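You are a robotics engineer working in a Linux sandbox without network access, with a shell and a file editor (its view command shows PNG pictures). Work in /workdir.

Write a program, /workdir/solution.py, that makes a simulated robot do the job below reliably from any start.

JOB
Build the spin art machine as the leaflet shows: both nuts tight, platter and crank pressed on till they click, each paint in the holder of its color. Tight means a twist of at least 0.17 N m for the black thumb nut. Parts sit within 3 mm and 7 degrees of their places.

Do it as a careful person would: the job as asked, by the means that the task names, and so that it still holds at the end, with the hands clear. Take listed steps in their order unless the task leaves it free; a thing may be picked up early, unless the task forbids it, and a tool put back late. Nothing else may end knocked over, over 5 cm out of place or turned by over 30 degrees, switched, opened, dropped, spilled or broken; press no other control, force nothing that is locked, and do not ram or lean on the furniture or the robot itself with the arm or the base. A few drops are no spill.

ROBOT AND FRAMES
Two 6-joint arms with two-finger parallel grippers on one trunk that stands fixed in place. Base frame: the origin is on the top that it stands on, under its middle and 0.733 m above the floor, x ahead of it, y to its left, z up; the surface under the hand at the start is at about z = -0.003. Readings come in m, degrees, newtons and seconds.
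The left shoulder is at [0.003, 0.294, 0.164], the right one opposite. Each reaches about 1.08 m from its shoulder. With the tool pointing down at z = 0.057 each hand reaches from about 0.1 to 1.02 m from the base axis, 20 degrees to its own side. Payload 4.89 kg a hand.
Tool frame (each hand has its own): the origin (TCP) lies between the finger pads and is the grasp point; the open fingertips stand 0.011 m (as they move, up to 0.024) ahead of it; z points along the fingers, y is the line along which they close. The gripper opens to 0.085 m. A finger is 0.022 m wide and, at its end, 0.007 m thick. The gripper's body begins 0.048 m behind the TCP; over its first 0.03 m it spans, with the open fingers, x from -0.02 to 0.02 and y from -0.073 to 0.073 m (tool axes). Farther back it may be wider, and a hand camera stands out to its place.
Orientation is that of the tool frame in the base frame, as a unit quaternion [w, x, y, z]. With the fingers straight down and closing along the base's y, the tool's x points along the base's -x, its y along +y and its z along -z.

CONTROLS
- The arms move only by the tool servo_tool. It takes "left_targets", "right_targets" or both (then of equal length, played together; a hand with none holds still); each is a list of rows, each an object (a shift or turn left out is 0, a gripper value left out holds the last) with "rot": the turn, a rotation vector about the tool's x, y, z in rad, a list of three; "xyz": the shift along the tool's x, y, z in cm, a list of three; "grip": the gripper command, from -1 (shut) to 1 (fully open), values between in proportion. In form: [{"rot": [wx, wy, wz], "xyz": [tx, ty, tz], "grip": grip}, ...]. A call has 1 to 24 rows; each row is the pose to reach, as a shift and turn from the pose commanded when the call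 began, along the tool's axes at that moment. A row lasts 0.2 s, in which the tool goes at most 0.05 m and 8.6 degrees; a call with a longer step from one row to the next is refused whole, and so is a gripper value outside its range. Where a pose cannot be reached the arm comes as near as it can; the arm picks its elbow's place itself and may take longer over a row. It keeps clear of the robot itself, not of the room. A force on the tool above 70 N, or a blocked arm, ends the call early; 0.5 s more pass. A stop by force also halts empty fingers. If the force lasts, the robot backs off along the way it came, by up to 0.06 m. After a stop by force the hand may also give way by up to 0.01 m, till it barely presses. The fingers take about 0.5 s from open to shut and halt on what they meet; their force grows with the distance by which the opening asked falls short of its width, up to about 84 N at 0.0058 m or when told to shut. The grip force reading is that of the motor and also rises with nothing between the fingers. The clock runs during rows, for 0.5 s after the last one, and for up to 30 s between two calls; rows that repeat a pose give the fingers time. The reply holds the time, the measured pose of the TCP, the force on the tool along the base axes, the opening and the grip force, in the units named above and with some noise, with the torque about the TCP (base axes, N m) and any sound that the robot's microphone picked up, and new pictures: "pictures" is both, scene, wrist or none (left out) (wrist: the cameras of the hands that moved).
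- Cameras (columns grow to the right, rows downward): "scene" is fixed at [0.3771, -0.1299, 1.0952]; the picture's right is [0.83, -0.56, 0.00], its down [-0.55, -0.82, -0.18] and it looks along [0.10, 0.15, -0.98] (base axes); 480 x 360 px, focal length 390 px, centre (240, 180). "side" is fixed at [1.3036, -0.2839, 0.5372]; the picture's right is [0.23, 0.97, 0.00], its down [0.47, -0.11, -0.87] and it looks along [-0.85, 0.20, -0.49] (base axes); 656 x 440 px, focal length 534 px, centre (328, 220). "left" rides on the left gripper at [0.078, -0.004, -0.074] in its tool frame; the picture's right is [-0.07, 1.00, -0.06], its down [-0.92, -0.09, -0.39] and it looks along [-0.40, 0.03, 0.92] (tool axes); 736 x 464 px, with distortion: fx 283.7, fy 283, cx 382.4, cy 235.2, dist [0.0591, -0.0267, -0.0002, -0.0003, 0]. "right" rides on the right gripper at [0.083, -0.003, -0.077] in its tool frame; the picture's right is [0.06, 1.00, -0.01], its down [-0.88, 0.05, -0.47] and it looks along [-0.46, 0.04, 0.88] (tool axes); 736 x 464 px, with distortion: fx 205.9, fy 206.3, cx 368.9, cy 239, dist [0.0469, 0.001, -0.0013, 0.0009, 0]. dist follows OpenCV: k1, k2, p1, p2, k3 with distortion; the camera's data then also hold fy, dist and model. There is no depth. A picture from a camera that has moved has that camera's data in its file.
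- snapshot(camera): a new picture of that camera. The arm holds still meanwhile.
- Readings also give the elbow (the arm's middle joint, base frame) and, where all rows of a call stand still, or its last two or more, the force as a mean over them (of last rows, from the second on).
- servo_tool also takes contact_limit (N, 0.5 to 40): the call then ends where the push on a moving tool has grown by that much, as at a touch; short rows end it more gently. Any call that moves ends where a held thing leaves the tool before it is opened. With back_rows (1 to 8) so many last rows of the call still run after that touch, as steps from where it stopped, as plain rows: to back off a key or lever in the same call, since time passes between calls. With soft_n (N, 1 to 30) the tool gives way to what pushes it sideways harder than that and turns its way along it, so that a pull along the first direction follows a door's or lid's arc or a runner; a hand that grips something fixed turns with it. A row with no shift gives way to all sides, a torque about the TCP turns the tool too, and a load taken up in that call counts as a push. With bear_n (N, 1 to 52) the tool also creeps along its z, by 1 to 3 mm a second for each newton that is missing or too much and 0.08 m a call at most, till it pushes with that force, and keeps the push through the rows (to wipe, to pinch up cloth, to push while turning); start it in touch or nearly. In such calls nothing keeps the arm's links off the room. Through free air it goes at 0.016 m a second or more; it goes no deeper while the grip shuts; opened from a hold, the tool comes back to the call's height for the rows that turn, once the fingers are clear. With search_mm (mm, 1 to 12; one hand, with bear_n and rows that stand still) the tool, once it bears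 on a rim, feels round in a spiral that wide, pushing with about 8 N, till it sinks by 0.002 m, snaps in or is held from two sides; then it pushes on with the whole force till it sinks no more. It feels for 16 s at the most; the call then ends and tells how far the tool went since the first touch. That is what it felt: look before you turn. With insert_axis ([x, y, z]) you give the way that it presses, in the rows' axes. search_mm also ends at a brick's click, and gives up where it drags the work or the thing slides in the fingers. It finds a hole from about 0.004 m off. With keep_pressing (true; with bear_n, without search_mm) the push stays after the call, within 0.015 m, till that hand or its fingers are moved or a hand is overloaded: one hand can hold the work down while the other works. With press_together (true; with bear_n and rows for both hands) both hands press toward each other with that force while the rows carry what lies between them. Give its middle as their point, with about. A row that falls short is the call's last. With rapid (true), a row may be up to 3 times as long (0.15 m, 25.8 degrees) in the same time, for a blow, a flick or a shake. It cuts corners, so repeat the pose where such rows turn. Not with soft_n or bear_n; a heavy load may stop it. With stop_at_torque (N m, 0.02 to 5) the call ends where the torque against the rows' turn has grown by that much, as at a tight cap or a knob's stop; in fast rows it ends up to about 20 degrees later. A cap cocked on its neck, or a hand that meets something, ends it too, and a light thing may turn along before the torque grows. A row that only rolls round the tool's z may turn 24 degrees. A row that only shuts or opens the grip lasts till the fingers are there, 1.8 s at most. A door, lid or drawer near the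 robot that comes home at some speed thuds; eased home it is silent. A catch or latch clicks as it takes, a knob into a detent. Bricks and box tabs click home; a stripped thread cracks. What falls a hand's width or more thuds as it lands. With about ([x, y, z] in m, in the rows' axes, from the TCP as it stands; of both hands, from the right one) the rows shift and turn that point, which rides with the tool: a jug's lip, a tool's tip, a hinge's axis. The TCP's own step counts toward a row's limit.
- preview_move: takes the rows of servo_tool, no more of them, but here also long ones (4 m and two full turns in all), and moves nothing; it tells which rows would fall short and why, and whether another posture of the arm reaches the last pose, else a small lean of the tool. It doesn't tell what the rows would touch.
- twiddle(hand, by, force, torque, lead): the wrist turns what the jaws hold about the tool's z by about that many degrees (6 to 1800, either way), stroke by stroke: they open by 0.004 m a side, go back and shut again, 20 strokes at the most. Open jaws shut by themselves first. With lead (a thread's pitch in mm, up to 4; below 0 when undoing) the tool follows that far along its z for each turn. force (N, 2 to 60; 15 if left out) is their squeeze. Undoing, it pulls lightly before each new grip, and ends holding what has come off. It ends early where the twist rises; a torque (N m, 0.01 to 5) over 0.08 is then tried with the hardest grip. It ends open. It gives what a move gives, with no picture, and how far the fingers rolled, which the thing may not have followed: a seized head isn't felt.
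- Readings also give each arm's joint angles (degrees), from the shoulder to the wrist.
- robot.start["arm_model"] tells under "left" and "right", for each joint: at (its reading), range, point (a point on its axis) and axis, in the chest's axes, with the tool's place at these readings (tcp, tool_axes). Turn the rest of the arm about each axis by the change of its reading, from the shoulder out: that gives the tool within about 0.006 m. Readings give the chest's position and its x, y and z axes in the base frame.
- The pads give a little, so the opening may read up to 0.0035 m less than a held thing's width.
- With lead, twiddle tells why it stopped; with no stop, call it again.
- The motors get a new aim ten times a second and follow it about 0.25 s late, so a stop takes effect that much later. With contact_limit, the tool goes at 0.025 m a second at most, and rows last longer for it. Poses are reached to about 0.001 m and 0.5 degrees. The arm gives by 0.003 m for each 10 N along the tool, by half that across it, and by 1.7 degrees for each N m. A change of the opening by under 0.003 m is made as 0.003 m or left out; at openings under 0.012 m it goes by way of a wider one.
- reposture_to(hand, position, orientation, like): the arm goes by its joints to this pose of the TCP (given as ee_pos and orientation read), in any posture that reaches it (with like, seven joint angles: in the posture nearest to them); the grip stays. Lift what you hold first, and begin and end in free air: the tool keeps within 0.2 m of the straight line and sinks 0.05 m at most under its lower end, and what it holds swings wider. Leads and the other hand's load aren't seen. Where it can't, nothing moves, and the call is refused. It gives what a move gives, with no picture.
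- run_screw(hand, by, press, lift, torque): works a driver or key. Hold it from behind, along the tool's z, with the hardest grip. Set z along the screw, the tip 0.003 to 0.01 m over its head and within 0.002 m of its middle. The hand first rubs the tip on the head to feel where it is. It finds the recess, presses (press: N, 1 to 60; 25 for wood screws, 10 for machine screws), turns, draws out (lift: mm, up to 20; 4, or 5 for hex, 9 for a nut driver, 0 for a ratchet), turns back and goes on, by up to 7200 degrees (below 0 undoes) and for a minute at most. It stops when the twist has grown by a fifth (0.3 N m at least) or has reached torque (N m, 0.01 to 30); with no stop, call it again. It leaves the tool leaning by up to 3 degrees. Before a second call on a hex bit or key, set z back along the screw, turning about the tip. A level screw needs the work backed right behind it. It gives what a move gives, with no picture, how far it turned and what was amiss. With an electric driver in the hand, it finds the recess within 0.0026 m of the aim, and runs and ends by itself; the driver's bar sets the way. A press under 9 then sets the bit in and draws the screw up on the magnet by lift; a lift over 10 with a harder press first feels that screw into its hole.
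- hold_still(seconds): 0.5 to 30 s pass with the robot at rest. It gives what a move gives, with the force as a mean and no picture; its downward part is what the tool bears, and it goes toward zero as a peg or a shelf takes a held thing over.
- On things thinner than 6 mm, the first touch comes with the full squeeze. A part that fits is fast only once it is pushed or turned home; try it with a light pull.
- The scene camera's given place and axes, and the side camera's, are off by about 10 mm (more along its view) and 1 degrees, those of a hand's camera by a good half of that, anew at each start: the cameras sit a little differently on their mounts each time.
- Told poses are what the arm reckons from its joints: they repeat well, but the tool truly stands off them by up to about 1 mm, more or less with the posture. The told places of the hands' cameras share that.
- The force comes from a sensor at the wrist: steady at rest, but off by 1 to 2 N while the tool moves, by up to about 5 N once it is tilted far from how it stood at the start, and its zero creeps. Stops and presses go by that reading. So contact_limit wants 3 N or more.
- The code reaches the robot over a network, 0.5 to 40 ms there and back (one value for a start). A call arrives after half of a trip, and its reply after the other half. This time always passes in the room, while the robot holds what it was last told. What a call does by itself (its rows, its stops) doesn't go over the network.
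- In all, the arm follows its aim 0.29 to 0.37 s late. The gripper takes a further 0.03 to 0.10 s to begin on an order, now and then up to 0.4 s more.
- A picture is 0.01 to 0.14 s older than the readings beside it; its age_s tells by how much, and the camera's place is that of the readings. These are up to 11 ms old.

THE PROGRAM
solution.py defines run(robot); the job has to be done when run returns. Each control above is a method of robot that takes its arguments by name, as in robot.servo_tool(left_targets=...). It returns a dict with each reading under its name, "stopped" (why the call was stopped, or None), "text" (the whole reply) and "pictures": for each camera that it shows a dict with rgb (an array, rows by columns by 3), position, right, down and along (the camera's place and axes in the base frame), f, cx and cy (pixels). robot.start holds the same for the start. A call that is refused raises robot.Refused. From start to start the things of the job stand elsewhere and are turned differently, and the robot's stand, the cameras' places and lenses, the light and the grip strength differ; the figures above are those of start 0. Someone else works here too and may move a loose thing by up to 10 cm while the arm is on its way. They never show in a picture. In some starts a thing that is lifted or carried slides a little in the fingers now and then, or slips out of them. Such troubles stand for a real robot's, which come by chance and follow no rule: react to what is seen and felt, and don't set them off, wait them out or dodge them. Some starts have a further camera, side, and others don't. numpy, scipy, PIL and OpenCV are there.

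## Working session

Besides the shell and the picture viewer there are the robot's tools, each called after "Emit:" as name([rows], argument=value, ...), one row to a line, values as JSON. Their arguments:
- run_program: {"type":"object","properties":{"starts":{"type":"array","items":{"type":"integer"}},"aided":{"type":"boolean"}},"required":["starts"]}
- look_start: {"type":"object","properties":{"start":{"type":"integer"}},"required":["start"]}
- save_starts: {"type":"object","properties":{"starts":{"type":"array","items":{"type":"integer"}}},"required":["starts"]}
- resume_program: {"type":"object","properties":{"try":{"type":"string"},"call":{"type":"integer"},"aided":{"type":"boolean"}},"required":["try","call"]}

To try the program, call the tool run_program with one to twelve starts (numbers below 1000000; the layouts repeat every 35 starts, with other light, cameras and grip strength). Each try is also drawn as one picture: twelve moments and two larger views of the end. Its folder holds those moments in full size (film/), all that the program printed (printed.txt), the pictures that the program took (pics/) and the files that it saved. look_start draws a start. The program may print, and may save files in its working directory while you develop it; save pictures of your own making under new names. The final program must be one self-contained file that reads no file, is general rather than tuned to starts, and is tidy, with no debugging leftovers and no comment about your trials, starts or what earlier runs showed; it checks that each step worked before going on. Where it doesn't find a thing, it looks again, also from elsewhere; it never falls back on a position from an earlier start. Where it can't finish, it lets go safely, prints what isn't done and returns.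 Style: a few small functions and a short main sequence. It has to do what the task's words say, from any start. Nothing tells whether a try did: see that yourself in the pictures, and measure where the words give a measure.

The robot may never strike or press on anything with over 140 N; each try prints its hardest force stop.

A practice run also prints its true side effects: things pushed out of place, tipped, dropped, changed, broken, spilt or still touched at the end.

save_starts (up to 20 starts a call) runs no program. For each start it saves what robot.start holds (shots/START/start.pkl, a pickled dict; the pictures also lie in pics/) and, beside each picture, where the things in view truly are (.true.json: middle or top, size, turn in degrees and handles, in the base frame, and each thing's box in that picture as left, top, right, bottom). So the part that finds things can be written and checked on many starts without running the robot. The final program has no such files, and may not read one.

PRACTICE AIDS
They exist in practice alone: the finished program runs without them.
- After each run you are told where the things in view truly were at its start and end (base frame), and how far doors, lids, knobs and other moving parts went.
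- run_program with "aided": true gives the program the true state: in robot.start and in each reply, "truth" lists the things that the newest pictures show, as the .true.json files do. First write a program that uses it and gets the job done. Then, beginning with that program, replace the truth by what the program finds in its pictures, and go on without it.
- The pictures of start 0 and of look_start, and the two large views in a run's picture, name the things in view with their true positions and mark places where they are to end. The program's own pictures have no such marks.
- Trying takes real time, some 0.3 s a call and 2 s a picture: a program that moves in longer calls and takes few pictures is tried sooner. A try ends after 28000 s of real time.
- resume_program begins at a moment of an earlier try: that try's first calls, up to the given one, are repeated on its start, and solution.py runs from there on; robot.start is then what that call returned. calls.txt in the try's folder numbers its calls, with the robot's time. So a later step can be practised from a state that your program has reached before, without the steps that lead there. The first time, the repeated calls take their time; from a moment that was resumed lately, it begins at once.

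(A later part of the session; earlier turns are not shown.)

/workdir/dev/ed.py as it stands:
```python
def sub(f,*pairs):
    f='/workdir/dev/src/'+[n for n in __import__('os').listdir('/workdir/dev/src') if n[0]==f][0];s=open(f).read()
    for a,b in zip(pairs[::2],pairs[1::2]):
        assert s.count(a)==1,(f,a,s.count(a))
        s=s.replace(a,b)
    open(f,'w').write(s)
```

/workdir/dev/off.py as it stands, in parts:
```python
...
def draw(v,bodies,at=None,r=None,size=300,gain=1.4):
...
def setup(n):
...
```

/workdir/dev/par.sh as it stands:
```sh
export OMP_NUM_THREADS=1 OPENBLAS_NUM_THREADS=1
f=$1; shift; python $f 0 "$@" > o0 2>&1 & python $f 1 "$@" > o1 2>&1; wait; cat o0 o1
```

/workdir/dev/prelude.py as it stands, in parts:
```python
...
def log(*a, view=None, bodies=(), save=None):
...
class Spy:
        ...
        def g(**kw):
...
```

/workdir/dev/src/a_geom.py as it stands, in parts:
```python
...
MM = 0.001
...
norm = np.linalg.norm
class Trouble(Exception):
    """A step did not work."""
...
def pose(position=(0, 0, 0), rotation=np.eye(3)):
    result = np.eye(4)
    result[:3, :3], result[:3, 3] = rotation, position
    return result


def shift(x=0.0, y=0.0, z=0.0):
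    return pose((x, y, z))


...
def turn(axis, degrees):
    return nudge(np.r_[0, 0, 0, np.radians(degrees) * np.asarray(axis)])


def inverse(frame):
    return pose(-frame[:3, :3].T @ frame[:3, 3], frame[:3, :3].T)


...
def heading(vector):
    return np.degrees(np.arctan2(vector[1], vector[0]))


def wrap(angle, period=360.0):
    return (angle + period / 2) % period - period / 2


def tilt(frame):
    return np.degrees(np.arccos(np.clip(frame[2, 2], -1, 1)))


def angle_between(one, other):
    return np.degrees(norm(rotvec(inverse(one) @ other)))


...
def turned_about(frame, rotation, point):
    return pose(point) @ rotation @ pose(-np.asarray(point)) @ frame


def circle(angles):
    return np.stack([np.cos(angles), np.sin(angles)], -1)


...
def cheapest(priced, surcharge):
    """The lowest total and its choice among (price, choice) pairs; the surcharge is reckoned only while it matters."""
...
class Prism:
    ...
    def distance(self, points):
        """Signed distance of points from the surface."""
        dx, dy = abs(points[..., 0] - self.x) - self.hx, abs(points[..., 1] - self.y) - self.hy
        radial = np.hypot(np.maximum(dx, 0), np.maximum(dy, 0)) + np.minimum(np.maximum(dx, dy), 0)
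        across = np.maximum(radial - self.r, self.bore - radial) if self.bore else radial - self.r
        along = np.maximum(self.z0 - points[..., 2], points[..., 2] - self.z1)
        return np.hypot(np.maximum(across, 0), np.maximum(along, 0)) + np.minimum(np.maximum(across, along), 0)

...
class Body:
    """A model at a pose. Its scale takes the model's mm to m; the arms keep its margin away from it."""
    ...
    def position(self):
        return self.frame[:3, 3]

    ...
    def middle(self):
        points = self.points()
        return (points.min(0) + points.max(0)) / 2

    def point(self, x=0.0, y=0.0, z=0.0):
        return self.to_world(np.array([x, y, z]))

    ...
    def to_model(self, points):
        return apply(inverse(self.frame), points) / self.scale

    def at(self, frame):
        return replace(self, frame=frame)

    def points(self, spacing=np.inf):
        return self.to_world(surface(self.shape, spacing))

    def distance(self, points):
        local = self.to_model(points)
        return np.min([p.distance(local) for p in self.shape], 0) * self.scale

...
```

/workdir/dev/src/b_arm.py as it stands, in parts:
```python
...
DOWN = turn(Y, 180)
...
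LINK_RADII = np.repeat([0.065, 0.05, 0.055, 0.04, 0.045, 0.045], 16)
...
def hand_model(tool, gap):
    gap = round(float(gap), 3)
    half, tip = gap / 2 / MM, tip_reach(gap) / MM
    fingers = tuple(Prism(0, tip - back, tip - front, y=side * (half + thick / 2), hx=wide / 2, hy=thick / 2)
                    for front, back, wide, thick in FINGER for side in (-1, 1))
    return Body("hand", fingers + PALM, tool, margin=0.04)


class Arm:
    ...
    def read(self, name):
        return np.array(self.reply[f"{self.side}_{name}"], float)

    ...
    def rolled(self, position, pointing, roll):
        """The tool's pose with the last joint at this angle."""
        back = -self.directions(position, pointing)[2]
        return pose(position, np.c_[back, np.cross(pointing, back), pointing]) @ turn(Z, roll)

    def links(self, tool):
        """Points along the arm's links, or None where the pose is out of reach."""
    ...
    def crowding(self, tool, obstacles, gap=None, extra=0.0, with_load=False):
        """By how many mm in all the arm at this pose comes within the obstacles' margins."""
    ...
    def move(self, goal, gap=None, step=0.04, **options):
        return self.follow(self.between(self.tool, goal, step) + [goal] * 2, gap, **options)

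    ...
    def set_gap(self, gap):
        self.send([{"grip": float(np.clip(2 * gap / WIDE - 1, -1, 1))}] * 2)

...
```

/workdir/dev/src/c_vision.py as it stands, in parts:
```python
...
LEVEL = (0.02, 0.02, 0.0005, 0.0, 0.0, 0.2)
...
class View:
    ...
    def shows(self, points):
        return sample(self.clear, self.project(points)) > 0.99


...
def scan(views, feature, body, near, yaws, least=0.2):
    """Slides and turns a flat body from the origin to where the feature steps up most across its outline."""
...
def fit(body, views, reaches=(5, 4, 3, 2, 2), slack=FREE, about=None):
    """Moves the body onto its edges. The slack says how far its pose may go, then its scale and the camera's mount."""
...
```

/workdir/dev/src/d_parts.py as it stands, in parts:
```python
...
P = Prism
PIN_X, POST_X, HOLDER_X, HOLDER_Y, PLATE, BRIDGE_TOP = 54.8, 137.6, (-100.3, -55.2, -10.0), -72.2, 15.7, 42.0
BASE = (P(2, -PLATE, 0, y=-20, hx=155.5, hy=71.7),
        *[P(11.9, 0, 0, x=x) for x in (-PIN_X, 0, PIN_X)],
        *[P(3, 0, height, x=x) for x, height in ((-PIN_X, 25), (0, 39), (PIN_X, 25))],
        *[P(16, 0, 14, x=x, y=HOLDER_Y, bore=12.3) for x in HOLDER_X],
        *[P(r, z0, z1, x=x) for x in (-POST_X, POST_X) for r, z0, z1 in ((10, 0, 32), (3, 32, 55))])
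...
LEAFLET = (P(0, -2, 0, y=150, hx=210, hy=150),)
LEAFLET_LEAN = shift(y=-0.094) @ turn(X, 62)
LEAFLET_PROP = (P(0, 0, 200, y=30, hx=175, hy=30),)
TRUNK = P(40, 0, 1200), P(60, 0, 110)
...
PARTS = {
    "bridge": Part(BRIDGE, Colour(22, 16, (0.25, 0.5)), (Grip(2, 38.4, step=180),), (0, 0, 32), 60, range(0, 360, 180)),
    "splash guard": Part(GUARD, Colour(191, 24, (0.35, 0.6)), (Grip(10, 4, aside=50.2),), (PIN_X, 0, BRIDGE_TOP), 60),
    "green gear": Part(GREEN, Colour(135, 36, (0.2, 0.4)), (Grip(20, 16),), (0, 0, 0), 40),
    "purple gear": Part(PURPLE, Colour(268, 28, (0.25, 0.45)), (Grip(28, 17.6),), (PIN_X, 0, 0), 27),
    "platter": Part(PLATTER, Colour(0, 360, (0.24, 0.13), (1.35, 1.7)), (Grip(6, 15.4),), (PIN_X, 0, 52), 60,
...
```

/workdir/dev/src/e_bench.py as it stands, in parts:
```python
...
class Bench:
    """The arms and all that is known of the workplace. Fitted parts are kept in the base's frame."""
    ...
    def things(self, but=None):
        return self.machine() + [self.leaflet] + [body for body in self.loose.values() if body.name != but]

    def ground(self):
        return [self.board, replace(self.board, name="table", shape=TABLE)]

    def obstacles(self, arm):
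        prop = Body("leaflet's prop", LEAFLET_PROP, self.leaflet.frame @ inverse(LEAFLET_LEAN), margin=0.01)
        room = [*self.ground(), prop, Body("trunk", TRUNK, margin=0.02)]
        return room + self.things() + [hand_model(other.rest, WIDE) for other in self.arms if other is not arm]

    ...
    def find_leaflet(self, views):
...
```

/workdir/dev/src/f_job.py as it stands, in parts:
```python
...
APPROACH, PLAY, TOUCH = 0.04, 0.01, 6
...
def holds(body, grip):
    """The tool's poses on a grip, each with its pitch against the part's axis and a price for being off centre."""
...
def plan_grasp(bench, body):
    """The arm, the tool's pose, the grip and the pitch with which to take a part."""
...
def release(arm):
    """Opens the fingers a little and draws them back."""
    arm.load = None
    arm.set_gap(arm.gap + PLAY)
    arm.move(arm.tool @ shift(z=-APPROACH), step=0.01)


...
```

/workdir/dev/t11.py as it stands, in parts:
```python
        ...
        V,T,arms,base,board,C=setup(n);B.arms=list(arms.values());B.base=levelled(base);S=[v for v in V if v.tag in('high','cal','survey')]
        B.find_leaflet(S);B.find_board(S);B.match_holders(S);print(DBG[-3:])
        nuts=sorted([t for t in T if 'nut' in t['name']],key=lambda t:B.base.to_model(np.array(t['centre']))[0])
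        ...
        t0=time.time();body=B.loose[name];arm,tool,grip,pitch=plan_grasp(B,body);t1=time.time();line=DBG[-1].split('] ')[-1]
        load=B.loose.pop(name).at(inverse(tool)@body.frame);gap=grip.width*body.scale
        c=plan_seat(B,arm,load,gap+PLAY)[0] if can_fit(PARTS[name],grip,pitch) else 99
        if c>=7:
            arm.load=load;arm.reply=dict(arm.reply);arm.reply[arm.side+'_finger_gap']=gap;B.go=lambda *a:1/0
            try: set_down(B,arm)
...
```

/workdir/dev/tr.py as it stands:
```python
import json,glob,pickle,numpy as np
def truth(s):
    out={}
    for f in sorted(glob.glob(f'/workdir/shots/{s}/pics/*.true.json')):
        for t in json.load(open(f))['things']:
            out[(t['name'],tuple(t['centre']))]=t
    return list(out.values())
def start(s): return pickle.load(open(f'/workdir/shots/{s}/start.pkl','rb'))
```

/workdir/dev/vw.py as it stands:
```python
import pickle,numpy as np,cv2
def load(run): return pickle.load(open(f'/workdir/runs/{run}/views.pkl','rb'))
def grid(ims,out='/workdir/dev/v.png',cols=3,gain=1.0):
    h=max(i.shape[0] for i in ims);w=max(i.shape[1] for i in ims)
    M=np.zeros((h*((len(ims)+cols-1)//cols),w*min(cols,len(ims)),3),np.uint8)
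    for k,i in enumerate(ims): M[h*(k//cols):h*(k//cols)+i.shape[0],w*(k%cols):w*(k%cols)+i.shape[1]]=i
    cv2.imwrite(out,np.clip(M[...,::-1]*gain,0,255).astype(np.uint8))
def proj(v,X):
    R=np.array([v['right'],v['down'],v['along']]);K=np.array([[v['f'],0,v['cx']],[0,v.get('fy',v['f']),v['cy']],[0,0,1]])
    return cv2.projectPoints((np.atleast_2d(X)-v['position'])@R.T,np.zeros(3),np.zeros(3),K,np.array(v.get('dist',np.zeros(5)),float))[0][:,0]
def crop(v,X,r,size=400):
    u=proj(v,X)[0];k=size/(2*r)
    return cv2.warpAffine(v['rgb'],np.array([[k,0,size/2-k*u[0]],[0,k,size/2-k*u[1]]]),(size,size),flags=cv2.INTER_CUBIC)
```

```bash
cd /workdir/dev; sed -i 's/load=B.loose.pop/ld=B.loose.pop/; s/arm,load,gap/arm,ld,gap/; s/arm.load=load/arm.load=ld/; s/;print(DBG\[-3:\])//' t11.py
python - <<'E'
s=open('/workdir/dev/t11.py').read()
s=s.replace("        ld=B.loose.pop","        if 'crowd 0.0' not in line: line+=' at %s '%body.position.round(2)+str([(o.name,round(arm.crowding(tool,[o],grip.width*body.scale+PLAY),1)) for o in B.obstacles(arm) if o is not body and arm.crowding(tool,[o],grip.width*body.scale+PLAY)>0][:4])\n        ld=B.loose.pop")
open('/workdir/dev/t11.py','w').write(s)
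E
time bash par.sh t11.py
```

```text
1 orange gear tilt 0 right cost 683.4 pitch 62 tooltilt 62 gripz 28 crowd 74.0 at [ 0.71 -0.46  0.  ] [("leaflet's prop", np.float64(18.0)), ('leaflet', np.float64(55.9))] || cost 4.0 tilt 0 tooltilt 62 seat 99.0 4+3s
1 first nut tilt 0 right cost 9.1 pitch 45 tooltilt 45 gripz 4 crowd 0.0 seat 1.6 3+0s
1 crank tilt 91 left cost 19.3 pitch 62 tooltilt 29 gripz 15 crowd 0.0 || cost -9.3 tilt 0 tooltilt 62 seat 99.0 1+0s
3 purple gear tilt 102 right cost 30.4 pitch 135 tooltilt 36 gripz 28 crowd 0.4 at [ 0.37 -0.35  0.01] [('table', np.float64(0.4))] || cost 23.9 tilt 90 tooltilt 45 seat 99.0 1+0s
3 crank tilt 90 right cost 15.8 pitch 62 tooltilt 28 gripz 10 crowd 0.0 || cost -9.2 tilt 0 tooltilt 62 seat 99.0 1+0s
9 first nut tilt 90 right cost 29.3 pitch -75 tooltilt 15 gripz 4 crowd 0.0 || cost 20.8 tilt 90 tooltilt 15 seat 99.0 0+0s
9 second nut tilt 0 left cost 380.6 pitch 24 tooltilt 24 gripz 4 crowd 41.3 at [0.73 0.38 0.01] [("leaflet's prop", np.float64(0.3)), ('leaflet', np.float64(41.0))] seat 0.8 4+0s
9 crank tilt 92 right cost 16.5 pitch 62 tooltilt 30 gripz 10 crowd 0.0 || cost -9.2 tilt 0 tooltilt 62 seat 99.0 0+0s
9 platter tilt 0 right cost 12.7 pitch -35 tooltilt 35 gripz 6 crowd 0.0 seat 0.8 3+0s
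9 red paint tilt 0 left cost 6.2 pitch -24 tooltilt 24 gripz 18 crowd 0.0 seat 0.8 2+0s
9 blue paint tilt 0 right cost 17.3 pitch -35 tooltilt 35 gripz 18 crowd 1.1 at [0.62 0.39 0.01] [('leaflet', np.float64(1.1))] seat 1.2 4+0s
12 second nut tilt 91 left cost 30.3 pitch -110 tooltilt 19 gripz 4 crowd 0.0 || cost 20.8 tilt 90 tooltilt 20 seat 99.0 0+0s
12 crank tilt 89 right cost 16.1 pitch 62 tooltilt 27 gripz 10 crowd 0.0 || cost -9.2 tilt 0 tooltilt 62 seat 99.0 0+0s
19 orange gear tilt 0 left cost 12.1 pitch -24 tooltilt 24 gripz 28 crowd 0.0 seat 0.8 3+0s
19 first nut tilt 0 left cost 10.8 pitch -12 tooltilt 12 gripz 4 crowd 0.0 seat 0.5 2+0s
19 second nut tilt 90 left cost 8.6 pitch -35 tooltilt 55 gripz 4 crowd 0.0 seat 0.9 0+0s
19 crank tilt 93 right cost 744.5 pitch -90 tooltilt 30 gripz 10 crowd 79.0 at [ 0.75 -0.4   0.01] [('work board', np.float64(8.3)), ("leaflet's prop", np.float64(21.8)), ('leaflet', np.float64(48.9))] || cost 161.3 tilt 90 tooltilt 0 seat 99.0 2+7s
19 platter tilt 0 left cost 11.3 pitch -12 tooltilt 12 gripz 6 crowd 0.0 seat 1.0 3+0s
19 red paint tilt 0 left cost 3.7 pitch 12 tooltilt 12 gripz 18 crowd 0.0 seat 0.7 1+0s
23 second nut tilt 0 right cost 8.2 pitch -12 tooltilt 12 gripz 4 crowd 0.0 seat 0.7 1+0s
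23 crank tilt 91 right cost 30.0 pitch -110 tooltilt 19 gripz 15 crowd 0.0 || cost 19.8 tilt 90 tooltilt 20 seat 99.0 1+0s
30 purple gear tilt 0 left cost 12.4 pitch -24 tooltilt 24 gripz 28 crowd 0.0 seat 1.1 3+0s
30 orange gear tilt 0 left cost 20.0 pitch 54 tooltilt 54 gripz 28 crowd 0.0 || cost -6.8 tilt 0 tooltilt 54 seat 99.0 3+1s
30 first nut tilt 0 left cost 15.1 pitch 45 tooltilt 45 gripz 4 crowd 0.0 seat 1.2 2+0s
30 second nut tilt 48 left cost 4.7 pitch -24 tooltilt 24 gripz 4 crowd 0.0 seat 0.8 0+0s
30 crank tilt 89 right cost 607.3 pitch 90 tooltilt 30 gripz 10 crowd 63.7 at [ 0.84 -0.35  0.01] [('work board', np.float64(7.3)), ("leaflet's prop", np.float64(10.3)), ('leaflet', np.float64(46.1))] || cost 20.8 tilt 90 tooltilt 0 seat 99.0 2+0s
30 platter tilt 0 right cost 11.0 pitch 24 tooltilt 24 gripz 6 crowd 0.7 at [ 0.6  -0.35  0.01] [('leaflet', np.float64(0.7))] seat 1.1 4+0s
32 orange gear tilt 6 right cost 6.1 pitch -12 tooltilt 6 gripz 28 crowd 0.0 seat 1.1 1+0s
32 second nut tilt 90 left cost 28.6 pitch 90 tooltilt 0 gripz 4 crowd 0.0 || cost 20.7 tilt 90 tooltilt 0 seat 99.0 0+0s
32 crank tilt 82 right cost 20.0 pitch 62 tooltilt 24 gripz 15 crowd 0.6 at [ 0.63 -0.3   0.01] [('work board', np.float64(0.6))] || cost -9.2 tilt 0 tooltilt 62 seat 99.0 2+0s
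32 red paint tilt 89 left cost 8.0 pitch -35 tooltilt 54 gripz 18 crowd 0.0 seat 0.9 0+0s
2 bridge tilt 0 left cost 13.2 pitch 45 tooltilt 45 gripz 2 crowd 0.0 seat 1.2 1+0s
2 crank tilt 90 right cost 16.4 pitch 45 tooltilt 45 gripz 10 crowd 0.0 || cost -9.3 tilt 0 tooltilt 45 seat 99.0 0+0s
2 blue paint tilt 87 left cost 30.7 pitch -110 tooltilt 23 gripz 18 crowd 0.0 || cost 20.8 tilt 90 tooltilt 20 seat 99.0 0+0s
8 first nut tilt 0 right cost 9.8 pitch -12 tooltilt 12 gripz 4 crowd 0.0 seat 0.7 3+0s
8 crank tilt 89 right cost 16.6 pitch 62 tooltilt 27 gripz 15 crowd 0.0 || cost -9.2 tilt 0 tooltilt 62 seat 99.0 0+0s
10 crank tilt 118 right cost 29.3 pitch -110 tooltilt 8 gripz 15 crowd 0.0 || cost 21.0 tilt 90 tooltilt 20 seat 99.0 0+0s
13 second nut tilt 0 left cost 8.6 pitch -12 tooltilt 12 gripz 4 crowd 0.0 seat 0.7 2+0s
13 crank tilt 91 right cost 15.5 pitch -35 tooltilt 56 gripz 15 crowd 0.0 || cost -9.2 tilt 0 tooltilt 35 seat 99.0 0+0s
13 yellow paint tilt 89 left cost 26.1 pitch -90 tooltilt 1 gripz 18 crowd 0.0 || cost 20.8 tilt 90 tooltilt 0 seat 99.0 1+0s
21 crank tilt 0 right cost 12.9 pitch 0 tooltilt 0 gripz 15 crowd 0.0 || cost -9.3 tilt 0 tooltilt 0 seat 99.0 1+0s
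21 blue paint tilt 87 left cost 30.7 pitch -110 tooltilt 23 gripz 18 crowd 0.0 || cost 20.7 tilt 90 tooltilt 20 seat 99.0 0+0s
28 crank tilt 91 right cost 17.3 pitch 62 tooltilt 29 gripz 10 crowd 0.0 || cost -9.2 tilt 0 tooltilt 62 seat 99.0 0+0s
28 blue paint tilt 88 left cost 30.8 pitch -110 tooltilt 22 gripz 18 crowd 0.0 || cost 20.7 tilt 90 tooltilt 20 seat 99.0 0+0s
31 second nut tilt 50 left cost 7.2 pitch -35 tooltilt 15 gripz 4 crowd 0.0 seat 0.8 1+0s
31 crank tilt 89 right cost 16.4 pitch 54 tooltilt 35 gripz 15 crowd 0.0 || cost -9.3 tilt 0 tooltilt 54 seat 99.0 1+0s
34 purple gear tilt 0 right cost 8.1 pitch -12 tooltilt 12 gripz 28 crowd 0.0 seat 0.9 2+0s
34 green gear tilt 0 right cost 5.6 pitch 12 tooltilt 12 gripz 20 crowd 0.0 seat 1.1 2+0s
34 orange gear tilt 5 right cost 7.7 pitch 35 tooltilt 30 gripz 28 crowd 0.0 seat 1.2 3+0s
34 first nut tilt 0 right cost 24.9 pitch -24 tooltilt 24 gripz 4 crowd 5.4 at [ 0.63 -0.38  0.  ] [('leaflet', np.float64(5.4))] seat 0.8 5+0s
34 second nut tilt 35 left cost 10.0 pitch -35 tooltilt 0 gripz 4 crowd 0.0 seat 0.8 1+0s
34 crank tilt 91 right cost 13.9 pitch 54 tooltilt 37 gripz 10 crowd 0.0 || cost -9.3 tilt 0 tooltilt 54 seat 99.0 1+0s
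real	5m13.649s
user	8m56.920s
sys	0m9.034s
```

```bash
cd /workdir/dev; cat > plan.py <<'E'
exec(open('off.py').read())
def bench(n):
    class R: start=tr.start(n)
    B=Bench(R);B.base,B.board,B.leaflet,B.loose,rests=pickle.load(open('cal/bench%d.pkl'%n,'rb'))
    for a,r in zip(B.arms,rests): a.rest=r
    return B
def topview(B,poses=(),k=380):
    im=np.full((480,520,3),255,'u1');px=lambda p:(int(260-p[1]*k),int(420-p[0]*k))
    for b in [B.board]+B.things()+[o for o in B.obstacles(B.arms[0]) if o.name in('trunk',"leaflet's prop")]:
        for p in b.points(): cv2.circle(im,px(p),1,(0,0,0) if 'leaf' not in b.name else (int(p[2]*900),0,255-int(p[2]*900)),-1)
    for arm,tool in poses:
        L=arm.links(tool)
        if L is None: continue
        for p,r in list(zip(L,LINK_RADII))[::3]: cv2.circle(im,px(p),int(r*k),(255,0,0) if B.leaflet.distance(p)<r else (0,160,0))
        for p in hand_model(tool,.03).points(14): cv2.circle(im,px(p),0,(0,100,200))
    return im
E
cat > t12.py <<'E'
exec(open('plan.py').read())
ims=[]
for n,name in (1,'orange gear'),(9,'second nut'),(19,'crank'),(30,'crank'):
    B=bench(n);arm,tool,grip,pitch=plan_grasp(B,B.loose[name]);ims.append(topview(B,[(arm,tool)]))
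    p=B.loose[name].middle;print(n,[(a.hub,norm(p[:2]-a.hub[:2]).round(3)) for a in B.arms])
    L=arm.links(tool);d=(B.leaflet.distance(L)-LINK_RADII);print((d.reshape(6,16).min(1)*1e3).round())
    ims.append(cv2.resize(tr.start(n)['pictures']['side']['rgb'],(520,350)))
print(tr.start(1)['arm_model']['right'])
grid(ims,cols=4)
E
python t12.py
```

```text
1 [(array([0.06  , 0.42  , 0.1641]), np.float64(1.09)), (array([ 0.06  , -0.42  ,  0.1641]), np.float64(0.647))]
[ 49. -38. 237. 282. 322. 322.]
9 [(array([0.0601, 0.4199, 0.1639]), np.float64(0.669)), (array([ 0.0601, -0.4201,  0.1639]), np.float64(1.04))]
[ 40. -23. 251. 294. 311. 311.]
19 [(array([0.0601, 0.42  , 0.164 ]), np.float64(1.056)), (array([ 0.0601, -0.42  ,  0.164 ]), np.float64(0.691))]
[ 36. -31. 188. 158. 228. 246.]
30 [(array([0.0603, 0.42  , 0.1638]), np.float64(1.079)), (array([ 0.0603, -0.42  ,  0.1638]), np.float64(0.779))]
[ 59. -28. 155. 137. 198. 258.]
{'at': [8.15, -32.95, 0.0, 117.13, 84.15, 89.94, 8.16], 'range': [[-170.0, 170.0], [-95.0, 112.0], [0.0, 0.0], [2.0, 164.0], [-66.0, 273.0], [-170.0, 170.0], [-175.0, 175.0]], 'point': [[0.06, -0.42, 0.0], [0.0404, -0.2834, 0.0], [0.0404, -0.2834, 0.0], [-0.1698, -0.4459, 0.3567], [0.2162, -0.3905, 0.3964], [0.1982, -0.2648, 0.3964], [0.2971, -0.2505, 0.2964]], 'axis': [[0.0, 0.0, 1.0], [-0.1418, 0.9899, 0.0], [0.0, 0.0, 0.0], [-0.1418, 0.9899, 0.0], [0.1418, -0.9899, 0.0], [-0.9899, -0.1418, 0.0004], [-0.0005, 0.001, -1.0]], 'slides': [False, False, False, False, False, False, False], 'tcp': [0.2971, -0.2504, 0.1544], 'tool_axes': [[-1.0, 0.0001, 0.0005], [0.0001, 1.0, 0.001], [-0.0005, 0.001, -1.0]]}
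```

View /workdir/dev/v.png

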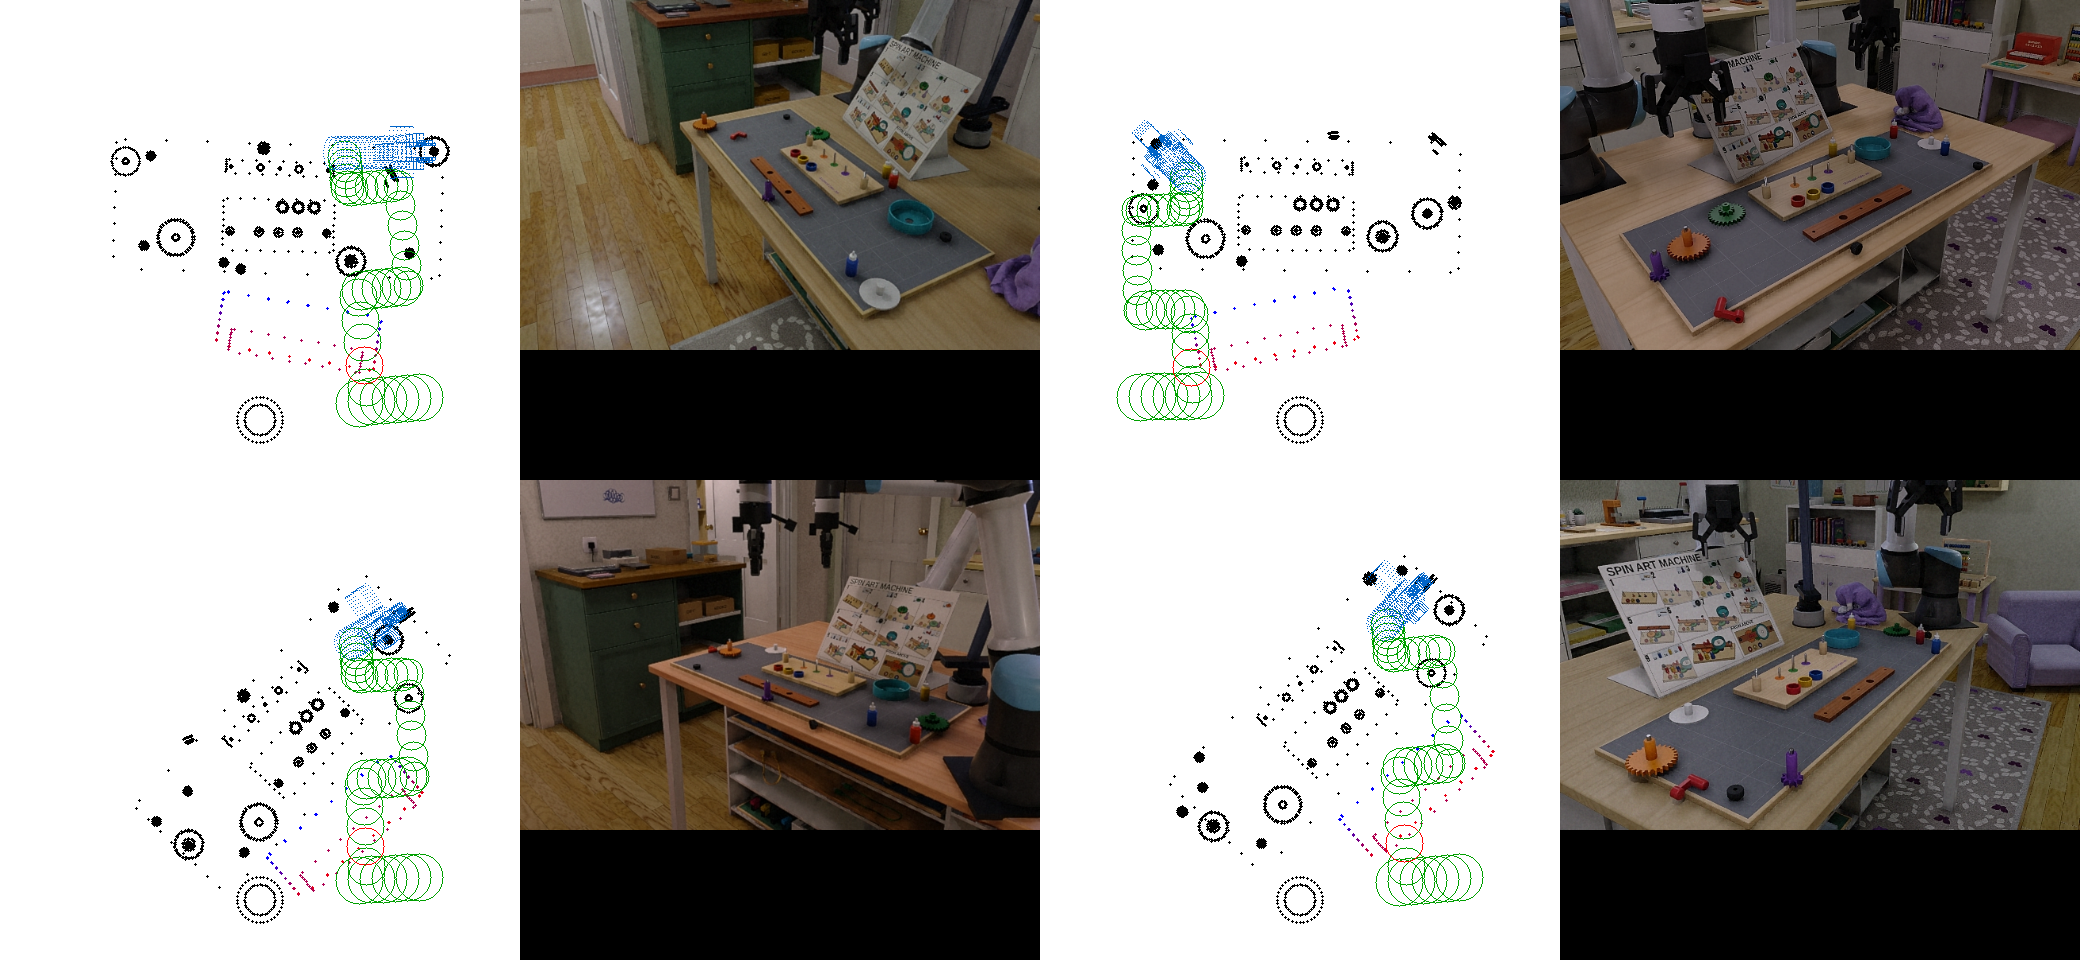

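```bash
cd /workdir/dev; cat > t13.py <<'E'
exec(open('plan.py').read())
ims=[]
print([t for t in tr.truth(1) if 'leaflet' in t['name']])
print({t['name'] for s in range(35) for t in tr.truth(s)})
for n in 1,19:
    V,T,arms,base,board,C=setup(n);B=bench(n);c=B.leaflet.middle
    vs=sorted([v for v in V if v.shows(B.leaflet.points()).mean()>.8],key=lambda v:B.leaflet.to_model(v.eye)[2])
    ims+=[draw(v,[B.leaflet],c,0.3,400,1.5) for v in vs[:5:2]]+[cv2.resize(tr.start(n)['pictures']['scene']['rgb'],(400,300))]
grid(ims,cols=4)
for n,name in (2,'blue paint'),(21,'blue paint'),(13,'yellow paint'),(9,'first nut'),(12,'second nut'),(32,'second nut'),(23,'crank'),(21,'crank'),(3,'purple gear'):
    B=bench(n);body=B.loose[name];arm=min(B.arms,key=lambda a:norm(a.hub-body.position));res={}
    obs=[replace(b,margin=0) if b is body else b for b in B.obstacles(arm)]
    for grip in PARTS[name].grips:
      for tool,pitch,price in holds(body,grip):
        if tilt(tool@DOWN)<63 and abs(tool[2,1])<.55:
            gap=grip.width*body.scale+PLAY;c=arm.crowding(tool,obs,gap)
            if c<res.get((grip.z,pitch),(999,))[0]: res[grip.z,pitch]=(round(c,1),tool,gap)
    print(n,name,body.middle.round(2),body.frame[:3,2].round(1),' '.join('%s/%d:%.0f%s'%(*k,v[0],max(obs,key=lambda o:arm.crowding(v[1],[o],v[2])).name[:5] if v[0] else '') for k,v in sorted(res.items())))
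E
python t13.py
```

```text
[{'name': 'spin art leaflet', 'centre': [0.206, -0.103, 0.125], 'size': [0.42, 0.193, 0.265], 'yaw': 78.0, 'tilt': 0, 'foot_top_z': [-0.008, 0.257], 'box': [406, 48, 583, 228]}]
{'black thumb nut', 'yellow paint dropper', 'green gear', 'red crank', 'grey work board', 'blue paint dropper', 'spin art leaflet', 'spin art base', 'white platter', 'orange gear', 'splash guard', 'purple gear', 'gear bridge', 'red paint dropper'}
2 blue paint [0.8  0.18 0.  ] [ 1.  -0.1  0. ] 18/-135:51work  18/-110:0 18/-90:9leafl 18/-75:38leafl 18/-62:45leafl 18/62:45leafl 18/75:40leafl 18/90:24leafl 18/135:34work 
21 blue paint [0.77 0.07 0.  ] [ 1.  -0.2  0.1] 18/-135:50work  18/-110:0 18/-90:1leafl 18/-75:34leafl 18/-62:55leafl 18/62:55leafl 18/75:46leafl 18/90:6leafl 18/135:6leafl
13 yellow paint [0.34 0.08 0.  ] [-1.  -0.1  0. ] 18/-135:40work  18/-110:6base 18/-90:0 18/-75:26leafl 18/-62:87leafl 18/-54:107leafl 18/-45:74leafl 18/-35:84leafl 18/35:109leafl 18/45:79leafl 18/54:107leafl 18/62:103leafl 18/75:48leafl 18/90:19leafl 18/110:0 18/135:2table
9 first nut [ 0.75 -0.09  0.01] [ 1.   0.1 -0. ] 4/-135:32work  4/-110:0 4/-90:0 4/-75:0 4/-62:0 4/62:5table 4/75:2table 4/90:0table 4/135:2table
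12 second nut [0.76 0.16 0.  ] [ 1.  -0.1 -0. ] 4/-135:21work  4/-110:0 4/-90:4leafl 4/-75:20leafl 4/-62:21leafl 4/62:21leafl 4/75:20leafl 4/90:28leafl 4/135:24red p
32 second nut [0.66 0.09 0.  ] [ 1. -0. -0.] 4/-135:33work  4/-110:0 4/-90:0 4/-75:2table 4/-62:0 4/-54:1table 4/-45:4leafl 4/-35:8table 4/35:37table 4/45:16table 4/54:6table 4/62:16leafl 4/75:3leafl 4/90:0 4/110:0 4/135:3leafl
23 crank [ 0.71 -0.13  0.01] [ 0.8  0.6 -0. ] 10/-135:19leafl 10/-110:3crank 10/-90:5work  10/-75:28leafl 10/-62:40leafl 10/-54:66leafl 10/54:66leafl 10/62:40leafl 10/75:30leafl 10/90:5work  10/110:3crank 10/135:12leafl 15/-135:18leafl 15/-110:0 15/-90:6work  15/-75:29leafl 15/-62:41leafl 15/-54:76leafl 15/62:41leafl 15/75:31leafl 15/90:6work  15/110:0 15/135:11leafl
21 crank [ 0.7  -0.14  0.01] [0. 0. 1.] 2.5/-62:71table 2.5/-54:52table 2.5/-45:27work  2.5/-35:11work  2.5/-24:11work  2.5/-12:11work  2.5/0:11work  2.5/12:11work  2.5/24:11work  2.5/35:11work  2.5/45:11work  2.5/54:11work  2.5/62:11work  10/-62:41table 10/-54:23table 10/-45:3table 10/-35:0 10/-24:0 10/-12:0 10/0:4work  10/12:0 10/24:0 10/35:0 10/45:0 10/54:0 10/62:0 15/-62:36table 15/-54:18table 15/-45:0 15/-35:0 15/-24:0 15/-12:0 15/0:0 15/12:0 15/24:0 15/35:0 15/45:0 15/54:0 15/62:0
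3 purple gear [ 0.34 -0.35  0.01] [-1.  -0.2 -0.2] 28/-135:0table 28/-110:7leafl 28/-90:24leafl 28/90:24leafl 28/110:7leafl 28/135:0table
```

View /workdir/dev/v.png

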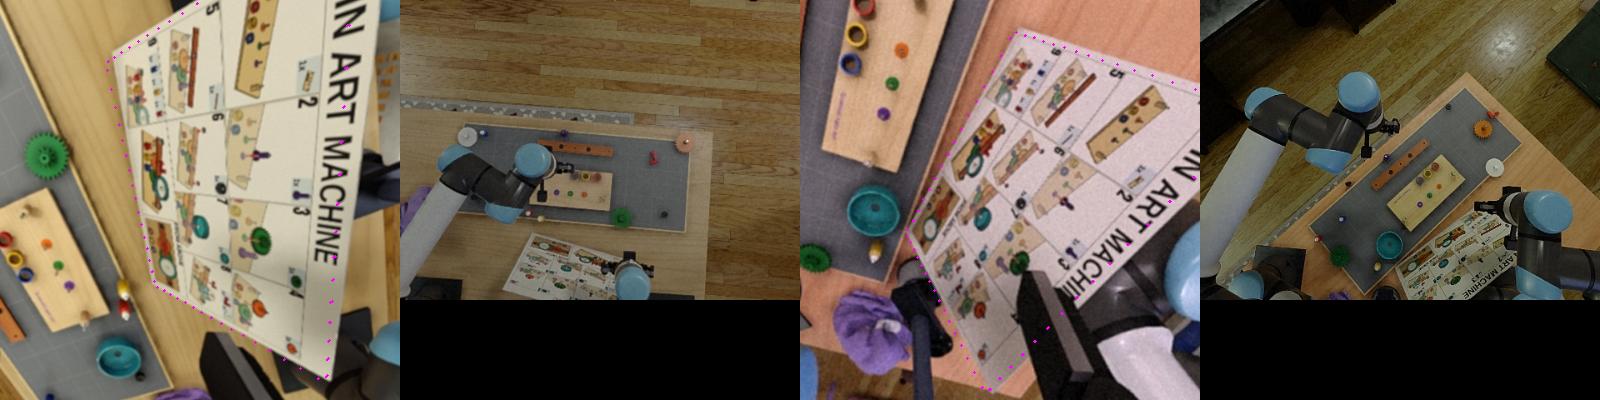

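```bash
cd /workdir/dev; python - <<'E'
from ed import sub
sub('e','''        prop = Body("leaflet's prop", LEAFLET_PROP, self.leaflet.frame @ inverse(LEAFLET_LEAN), margin=0.01)
        room = [*self.ground(), prop, Body("trunk", TRUNK, margin=0.02)]
''','''        room = [*self.ground(), prop_of(self.leaflet), Body("trunk", TRUNK, margin=0.02)]
''',
'''def fit_base(''','''def prop_of(leaflet):
    return Body("leaflet", LEAFLET_PROP, leaflet.frame @ inverse(LEAFLET_LEAN), margin=0.01)


def fit_base(''',
'''        self.leaflet = scan(views, coolness, self.leaflet.at(shift(z=self.base.position[2] - 0.027) @ LEAFLET_LEAN),
                            self.base.position + 0.27 * behind, heading(behind) - 90 + np.arange(-30, 31, 2))
''','''        sheet = scan(views, coolness, self.leaflet.at(shift(z=self.base.position[2] - 0.027) @ LEAFLET_LEAN),
                     self.base.position + 0.27 * behind, heading(behind) - 90 + np.arange(-30, 31, 2))
        self.leaflet = self.leaflet_home = fit(sheet, views, (12, 10, 8, 6, 4, 3), LEVEL, prop_of(sheet).frame)
''',
'''        self.leaflet = Body("leaflet", LEAFLET, LEAFLET_LEAN, margin=0.018)''','''        self.leaflet = self.leaflet_home = Body("leaflet", LEAFLET, LEAFLET_LEAN, margin=0.014)''')
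sub('f','''def plan_grasp(bench, body):
    """The arm, the tool's pose, the grip and the pitch with which to take a part."""''','''def plan_grasp(bench, body, ignoring=None):
    """The price of the best way to take a part, and its arm, tool pose, grip and pitch."""''',
'''    obstacles = {arm: [replace(b, margin=0) if b is body else b for b in bench.obstacles(arm)] for arm in bench.arms}
''','''    obstacles = {arm: [replace(b, margin=0) if b is body else b for b in bench.obstacles(arm) if b.name != ignoring]
                 for arm in bench.arms}
''','''  #D
    return choice
''','''  #D
    return c, choice


def carry_leaflet(bench, goal):
    """Takes the leaflet by its top edge and stands it at the goal."""
    edge = [shift(x, 0.298, -0.001) @ turn(X, 90) @ turn(Z, flip) @ turn(Y, pitch)
            for x in (0, -0.09, 0.09, -0.18, 0.18) for flip in (0, 180) for pitch in range(-60, 61, 15)]
    room = {arm: [body for body in bench.obstacles(arm) if body.name != "leaflet"] for arm in bench.arms}
    choices = [(20 * abs(hold[0, 3]) + 4 * abs(hold[0, 2]), (arm, hold)) for arm in bench.arms for hold in edge]
    price, (arm, hold) = cheapest(choices, lambda choice: sum(
        choice[0].crowding(sheet.frame @ choice[1] @ shift(z=z), [sheet, prop_of(sheet), *room[choice[0]]], 0.05)
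        for sheet in (bench.leaflet, goal) for z in (0, -APPROACH)))
    log('carry leaflet', arm.side, 'cost %.1f' % price, hold[0, 2:].round(2), 'by', (goal.middle - bench.leaflet.middle).round(3), round(angle_between(goal.frame, bench.leaflet.frame)))  #D
    if price > 100:
        raise Trouble("the leaflet is out of reach")
    start, end = bench.leaflet.frame @ hold, goal.frame @ hold
    bench.go(arm, start @ shift(z=-APPROACH), 0.05)
    if arm.move(start, step=0.004, contact_limit=TOUCH):
        raise Trouble("the fingers met something on their way to the leaflet")
    arm.set_gap(0)
    log('  gap %.1f' % (arm.gap / MM), arm.read('wrist_force'))  #D
    arm.move(shift(z=0.006) @ start, step=0.002)
    arm.move(shift(z=0.006) @ end, step=0.004)
    log('  gap %.1f' % (arm.gap / MM), arm.read('wrist_force'))  #D
    arm.move(end, step=0.001, contact_limit=TOUCH)
    bench.leaflet = goal
    release(arm, 0.05)


def make_room(bench, body, tight_grasp):
    """Moves the leaflet, which stands in the upper arm's way to a part, as little as will do."""
    home, grasps = bench.leaflet_home, ((0, plan_grasp(bench, body, "leaflet")[1]), (6, tight_grasp))
    solids = [bench.board, *bench.loose.values(), Body("trunk", TRUNK)]
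    solids += [Body("arm's foot", ARM_FOOT, pose(arm.hub * (1, 1, 0))) for arm in bench.arms]
    choices = [(extra + 100 * np.hypot(x, y) + abs(yaw) / 5,
                (grasp, home.at(shift(x, y) @ turned_about(home.frame, turn(Z, yaw), home.middle))))
               for x, y in itertools.product(np.arange(-0.14, 0.15, 0.02), repeat=2) for yaw in (0, -10, 10)
               for extra, grasp in grasps]

    def surcharge(choice):
        (taker, tool, _, _), stand = choice[0], [choice[1], prop_of(choice[1])]
        price = sum(max(0, 0.006 - solid.distance(b.points()).min()) for solid in solids for b in stand) / MM
        if price > 15:
            return 1000
        for poses in [(taker, tool)], *[[(arm, arm.rest)] for arm in bench.arms], *[
                [(arm, arm.rolled(bench.base.point(x, 0, 60), -Z, 0)) for arm in bench.arms] for x in (-POST_X, POST_X)]:
            price += min(arm.crowding(at, stand) for arm, at in poses)
        return price

    c, (_, goal) = cheapest(choices, surcharge)
    log('make room cost %.1f' % c)  #D
    carry_leaflet(bench, goal)
''','''    arm, tool, grip, pitch = plan_grasp(bench, body)
''','''    price, grasp = plan_grasp(bench, body)
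    arm, tool, grip, pitch = grasp
    if arm.crowding(tool, [bench.leaflet]) > 6:
        make_room(bench, body, grasp)
        arm, tool, grip, pitch = plan_grasp(bench, body)[1]
''','''def release(arm):''','''def release(arm, by=PLAY):''','arm.set_gap(arm.gap + PLAY)','arm.set_gap(arm.gap + by)')
sub('d',"TRUNK = P(40, 0, 1200), P(60, 0, 110)\n","TRUNK = P(40, 0, 1200), P(60, 0, 110)\nARM_FOOT = (P(80, 0, 230),)\n")
E
cat > t14.py <<'E'
exec(open('plan.py').read())
ims=[]
if sys.argv[1]=='0':
  for n,name in (1,'orange gear'),(9,'second nut'),(19,'crank'),(30,'crank'):
    B=bench(n);B.leaflet=B.leaflet_home=replace(B.leaflet,margin=.014);g=plan_grasp(B,B.loose[name])[1];t0=time.time();DBG.clear();got=[]
    def go(arm,tool,gap): got.append((arm,tool));1/0
    B.go=go;cl=carry_leaflet
    def carry_leaflet(b,goal): got.append(goal);cl(b,goal)
    try: make_room(B,B.loose[name],g)
    except (ZeroDivisionError,Trouble): pass
    carry_leaflet=cl;ims.append(topview(B,got[1:]));B.leaflet=got[0];g=plan_grasp(B,B.loose[name])[1];ims.append(topview(B,[g[:2]]));print(n,time.time()-t0,*DBG,sep='\n  ')
  grid([cv2.resize(i,None,fx=.75,fy=.75,interpolation=cv2.INTER_AREA) for i in ims],cols=4)
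else:
  for n in 1,19,30,8,2:
    V,T,arms,base,board,C=setup(n);B=bench(n);B.find_leaflet([v for v in V if v.tag in('high','cal','survey')]);t=[t for t in T if 'leaflet' in t['name']][0]
    print(n,((prop_of(B.leaflet).position[:2]-t['centre'][:2])/MM).round(),wrap(heading(B.leaflet.frame[:3,0])-t['yaw']).round(1))
  for n in range(35):
    class R: start=tr.start(n)
    B=Bench(R);T=tr.truth(n);g=lambda k:[t for t in T if k in t['name']][0]
    fr=lambda t,k:pose([*t['centre'][:2],t['foot_top_z'][k]])@turn(Z,t['yaw']);sc=g('base')['size'][0]/316
    try: B.base=Body('base',BASE,fr(g('base'),0)@shift(0,20*sc,15*sc),sc);B.leaflet=B.leaflet.at(fr(g('leaflet'),0)@LEAFLET_LEAN)
    except IndexError: continue
    print(n,[[round(a.crowding(a.rolled(B.base.point(x,y,65),-Z,0),[B.leaflet,prop_of(B.leaflet)])) for a in B.arms] for x,y in((-POST_X,0),(-PIN_X,0),(PIN_X,0),(POST_X,0),(-100,-72),(-10,-72))])
E
bash par.sh t14.py
```

```text
1
  3.6430323123931885
  grasp orange gear at [ 0.7065 -0.4578  0.0043] tilt 0 right cost 7.6 pitch 0 tooltilt 0 gripz 28 crowd 0.0
  make room cost 6.6
  carry leaflet right cost 2.0 [0.5 0. ] by [0.02 0.06 0.  ] 0
  grasp orange gear at [ 0.7065 -0.4578  0.0043] tilt 0 right cost 8.5 pitch -12 tooltilt 12 gripz 28 crowd 0.0
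9
  1.0217363834381104
  grasp second nut at [0.7275 0.3781 0.0108] tilt 0 left cost 7.4 pitch 0 tooltilt 0 gripz 4 crowd 0.0
  make room cost 4.0
  carry leaflet left cost 2.0 [-0.5  0. ] by [ 0.   -0.04  0.  ] 0
  grasp second nut at [0.7275 0.3781 0.0108] tilt 0 left cost 7.4 pitch 0 tooltilt 0 gripz 4 crowd 0.0
19
  8.333018064498901
  grasp crank at [ 0.7532 -0.4011  0.0098] tilt 93 right cost 17.4 pitch 54 tooltilt 39 gripz 10 crowd 0.0
  make room cost 58.1
  carry leaflet right cost 4.6 [-0.26  0.18] by [ 0.1  -0.08  0.  ] 0
  grasp crank at [ 0.7532 -0.4011  0.0098] tilt 93 right cost 389.3 pitch 90 tooltilt 15 gripz 10 crowd 39.8
30
  5.905641317367554
  grasp crank at [ 0.8407 -0.3537  0.0141] tilt 89 right cost 27.5 pitch 62 tooltilt 31 gripz 15 crowd 2.3
  make room cost 15.4
  carry leaflet left cost 43.1 [-0.5   0.18] by [ 0.06 -0.12  0.  ] 10
  grasp crank at [ 0.8407 -0.3537  0.0141] tilt 89 right cost 27.5 pitch 62 tooltilt 31 gripz 15 crowd 2.3
1 [ 2. -0.] 0.3
19 [1. 1.] -0.2
30 [18.  0.] -0.9
8 [0. 1.] -0.5
2 [ 1. -0.] -0.1
0 [[0, 0], [0, 0], [0, 0], [0, 0], [0, 0], [0, 0]]
1 [[0, 0], [0, 0], [0, 0], [0, 0], [0, 6], [0, 0]]
2 [[0, 0], [0, 0], [0, 0], [0, 0], [0, 0], [0, 0]]
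3 [[0, 0], [0, 0], [0, 0], [0, 0], [0, 0], [0, 0]]
4 [[0, 0], [0, 0], [0, 0], [0, 0], [0, 0], [0, 0]]
5 [[0, 0], [0, 0], [0, 0], [0, 0], [0, 0], [0, 0]]
6 [[0, 0], [0, 0], [0, 0], [0, 0], [0, 0], [0, 0]]
7 [[0, 0], [0, 0], [0, 0], [0, 0], [0, 0], [0, 0]]
8 [[0, 0], [0, 0], [0, 0], [0, 0], [0, 0], [0, 0]]
9 [[0, 0], [0, 0], [0, 0], [0, 0], [0, 0], [0, 0]]
10 [[0, 0], [0, 0], [0, 0], [0, 0], [0, 0], [0, 0]]
11 [[0, 0], [0, 0], [0, 0], [0, 0], [0, 0], [0, 0]]
12 [[0, 0], [0, 0], [0, 0], [0, 0], [0, 0], [0, 0]]
13 [[0, 0], [0, 0], [0, 0], [0, 0], [0, 0], [0, 0]]
14 [[0, 0], [0, 0], [0, 0], [0, 0], [0, 0], [0, 0]]
16 [[0, 0], [0, 0], [0, 0], [0, 0], [0, 0], [0, 0]]
17 [[0, 0], [0, 0], [0, 0], [0, 0], [0, 0], [0, 0]]
18 [[0, 0], [0, 0], [0, 0], [0, 0], [0, 0], [0, 0]]
19 [[0, 12], [0, 0], [0, 0], [0, 0], [0, 0], [0, 0]]
20 [[0, 0], [0, 0], [0, 0], [0, 0], [0, 0], [0, 0]]
21 [[0, 0], [0, 0], [0, 0], [0, 0], [0, 0], [0, 0]]
22 [[0, 0], [0, 0], [0, 0], [0, 0], [0, 0], [0, 0]]
23 [[0, 0], [0, 0], [0, 0], [0, 0], [0, 0], [0, 0]]
24 [[0, 0], [0, 0], [0, 0], [0, 0], [0, 0], [0, 0]]
25 [[0, 0], [0, 0], [0, 0], [0, 0], [0, 0], [0, 0]]
26 [[0, 0], [0, 0], [0, 0], [0, 0], [0, 0], [0, 0]]
27 [[0, 0], [0, 0], [0, 0], [0, 0], [0, 0], [0, 0]]
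28 [[0, 0], [0, 0], [0, 0], [0, 0], [0, 0], [0, 0]]
29 [[0, 0], [0, 0], [0, 0], [0, 0], [0, 0], [0, 0]]
30 [[0, 0], [0, 0], [0, 0], [0, 0], [0, 0], [0, 0]]
31 [[0, 0], [0, 0], [0, 0], [0, 0], [0, 0], [0, 0]]
32 [[0, 0], [0, 0], [0, 0], [0, 0], [0, 0], [0, 0]]
33 [[0, 0], [0, 0], [0, 0], [0, 0], [0, 0], [0, 0]]
34 [[0, 0], [0, 0], [0, 0], [0, 0], [0, 0], [0, 0]]
```

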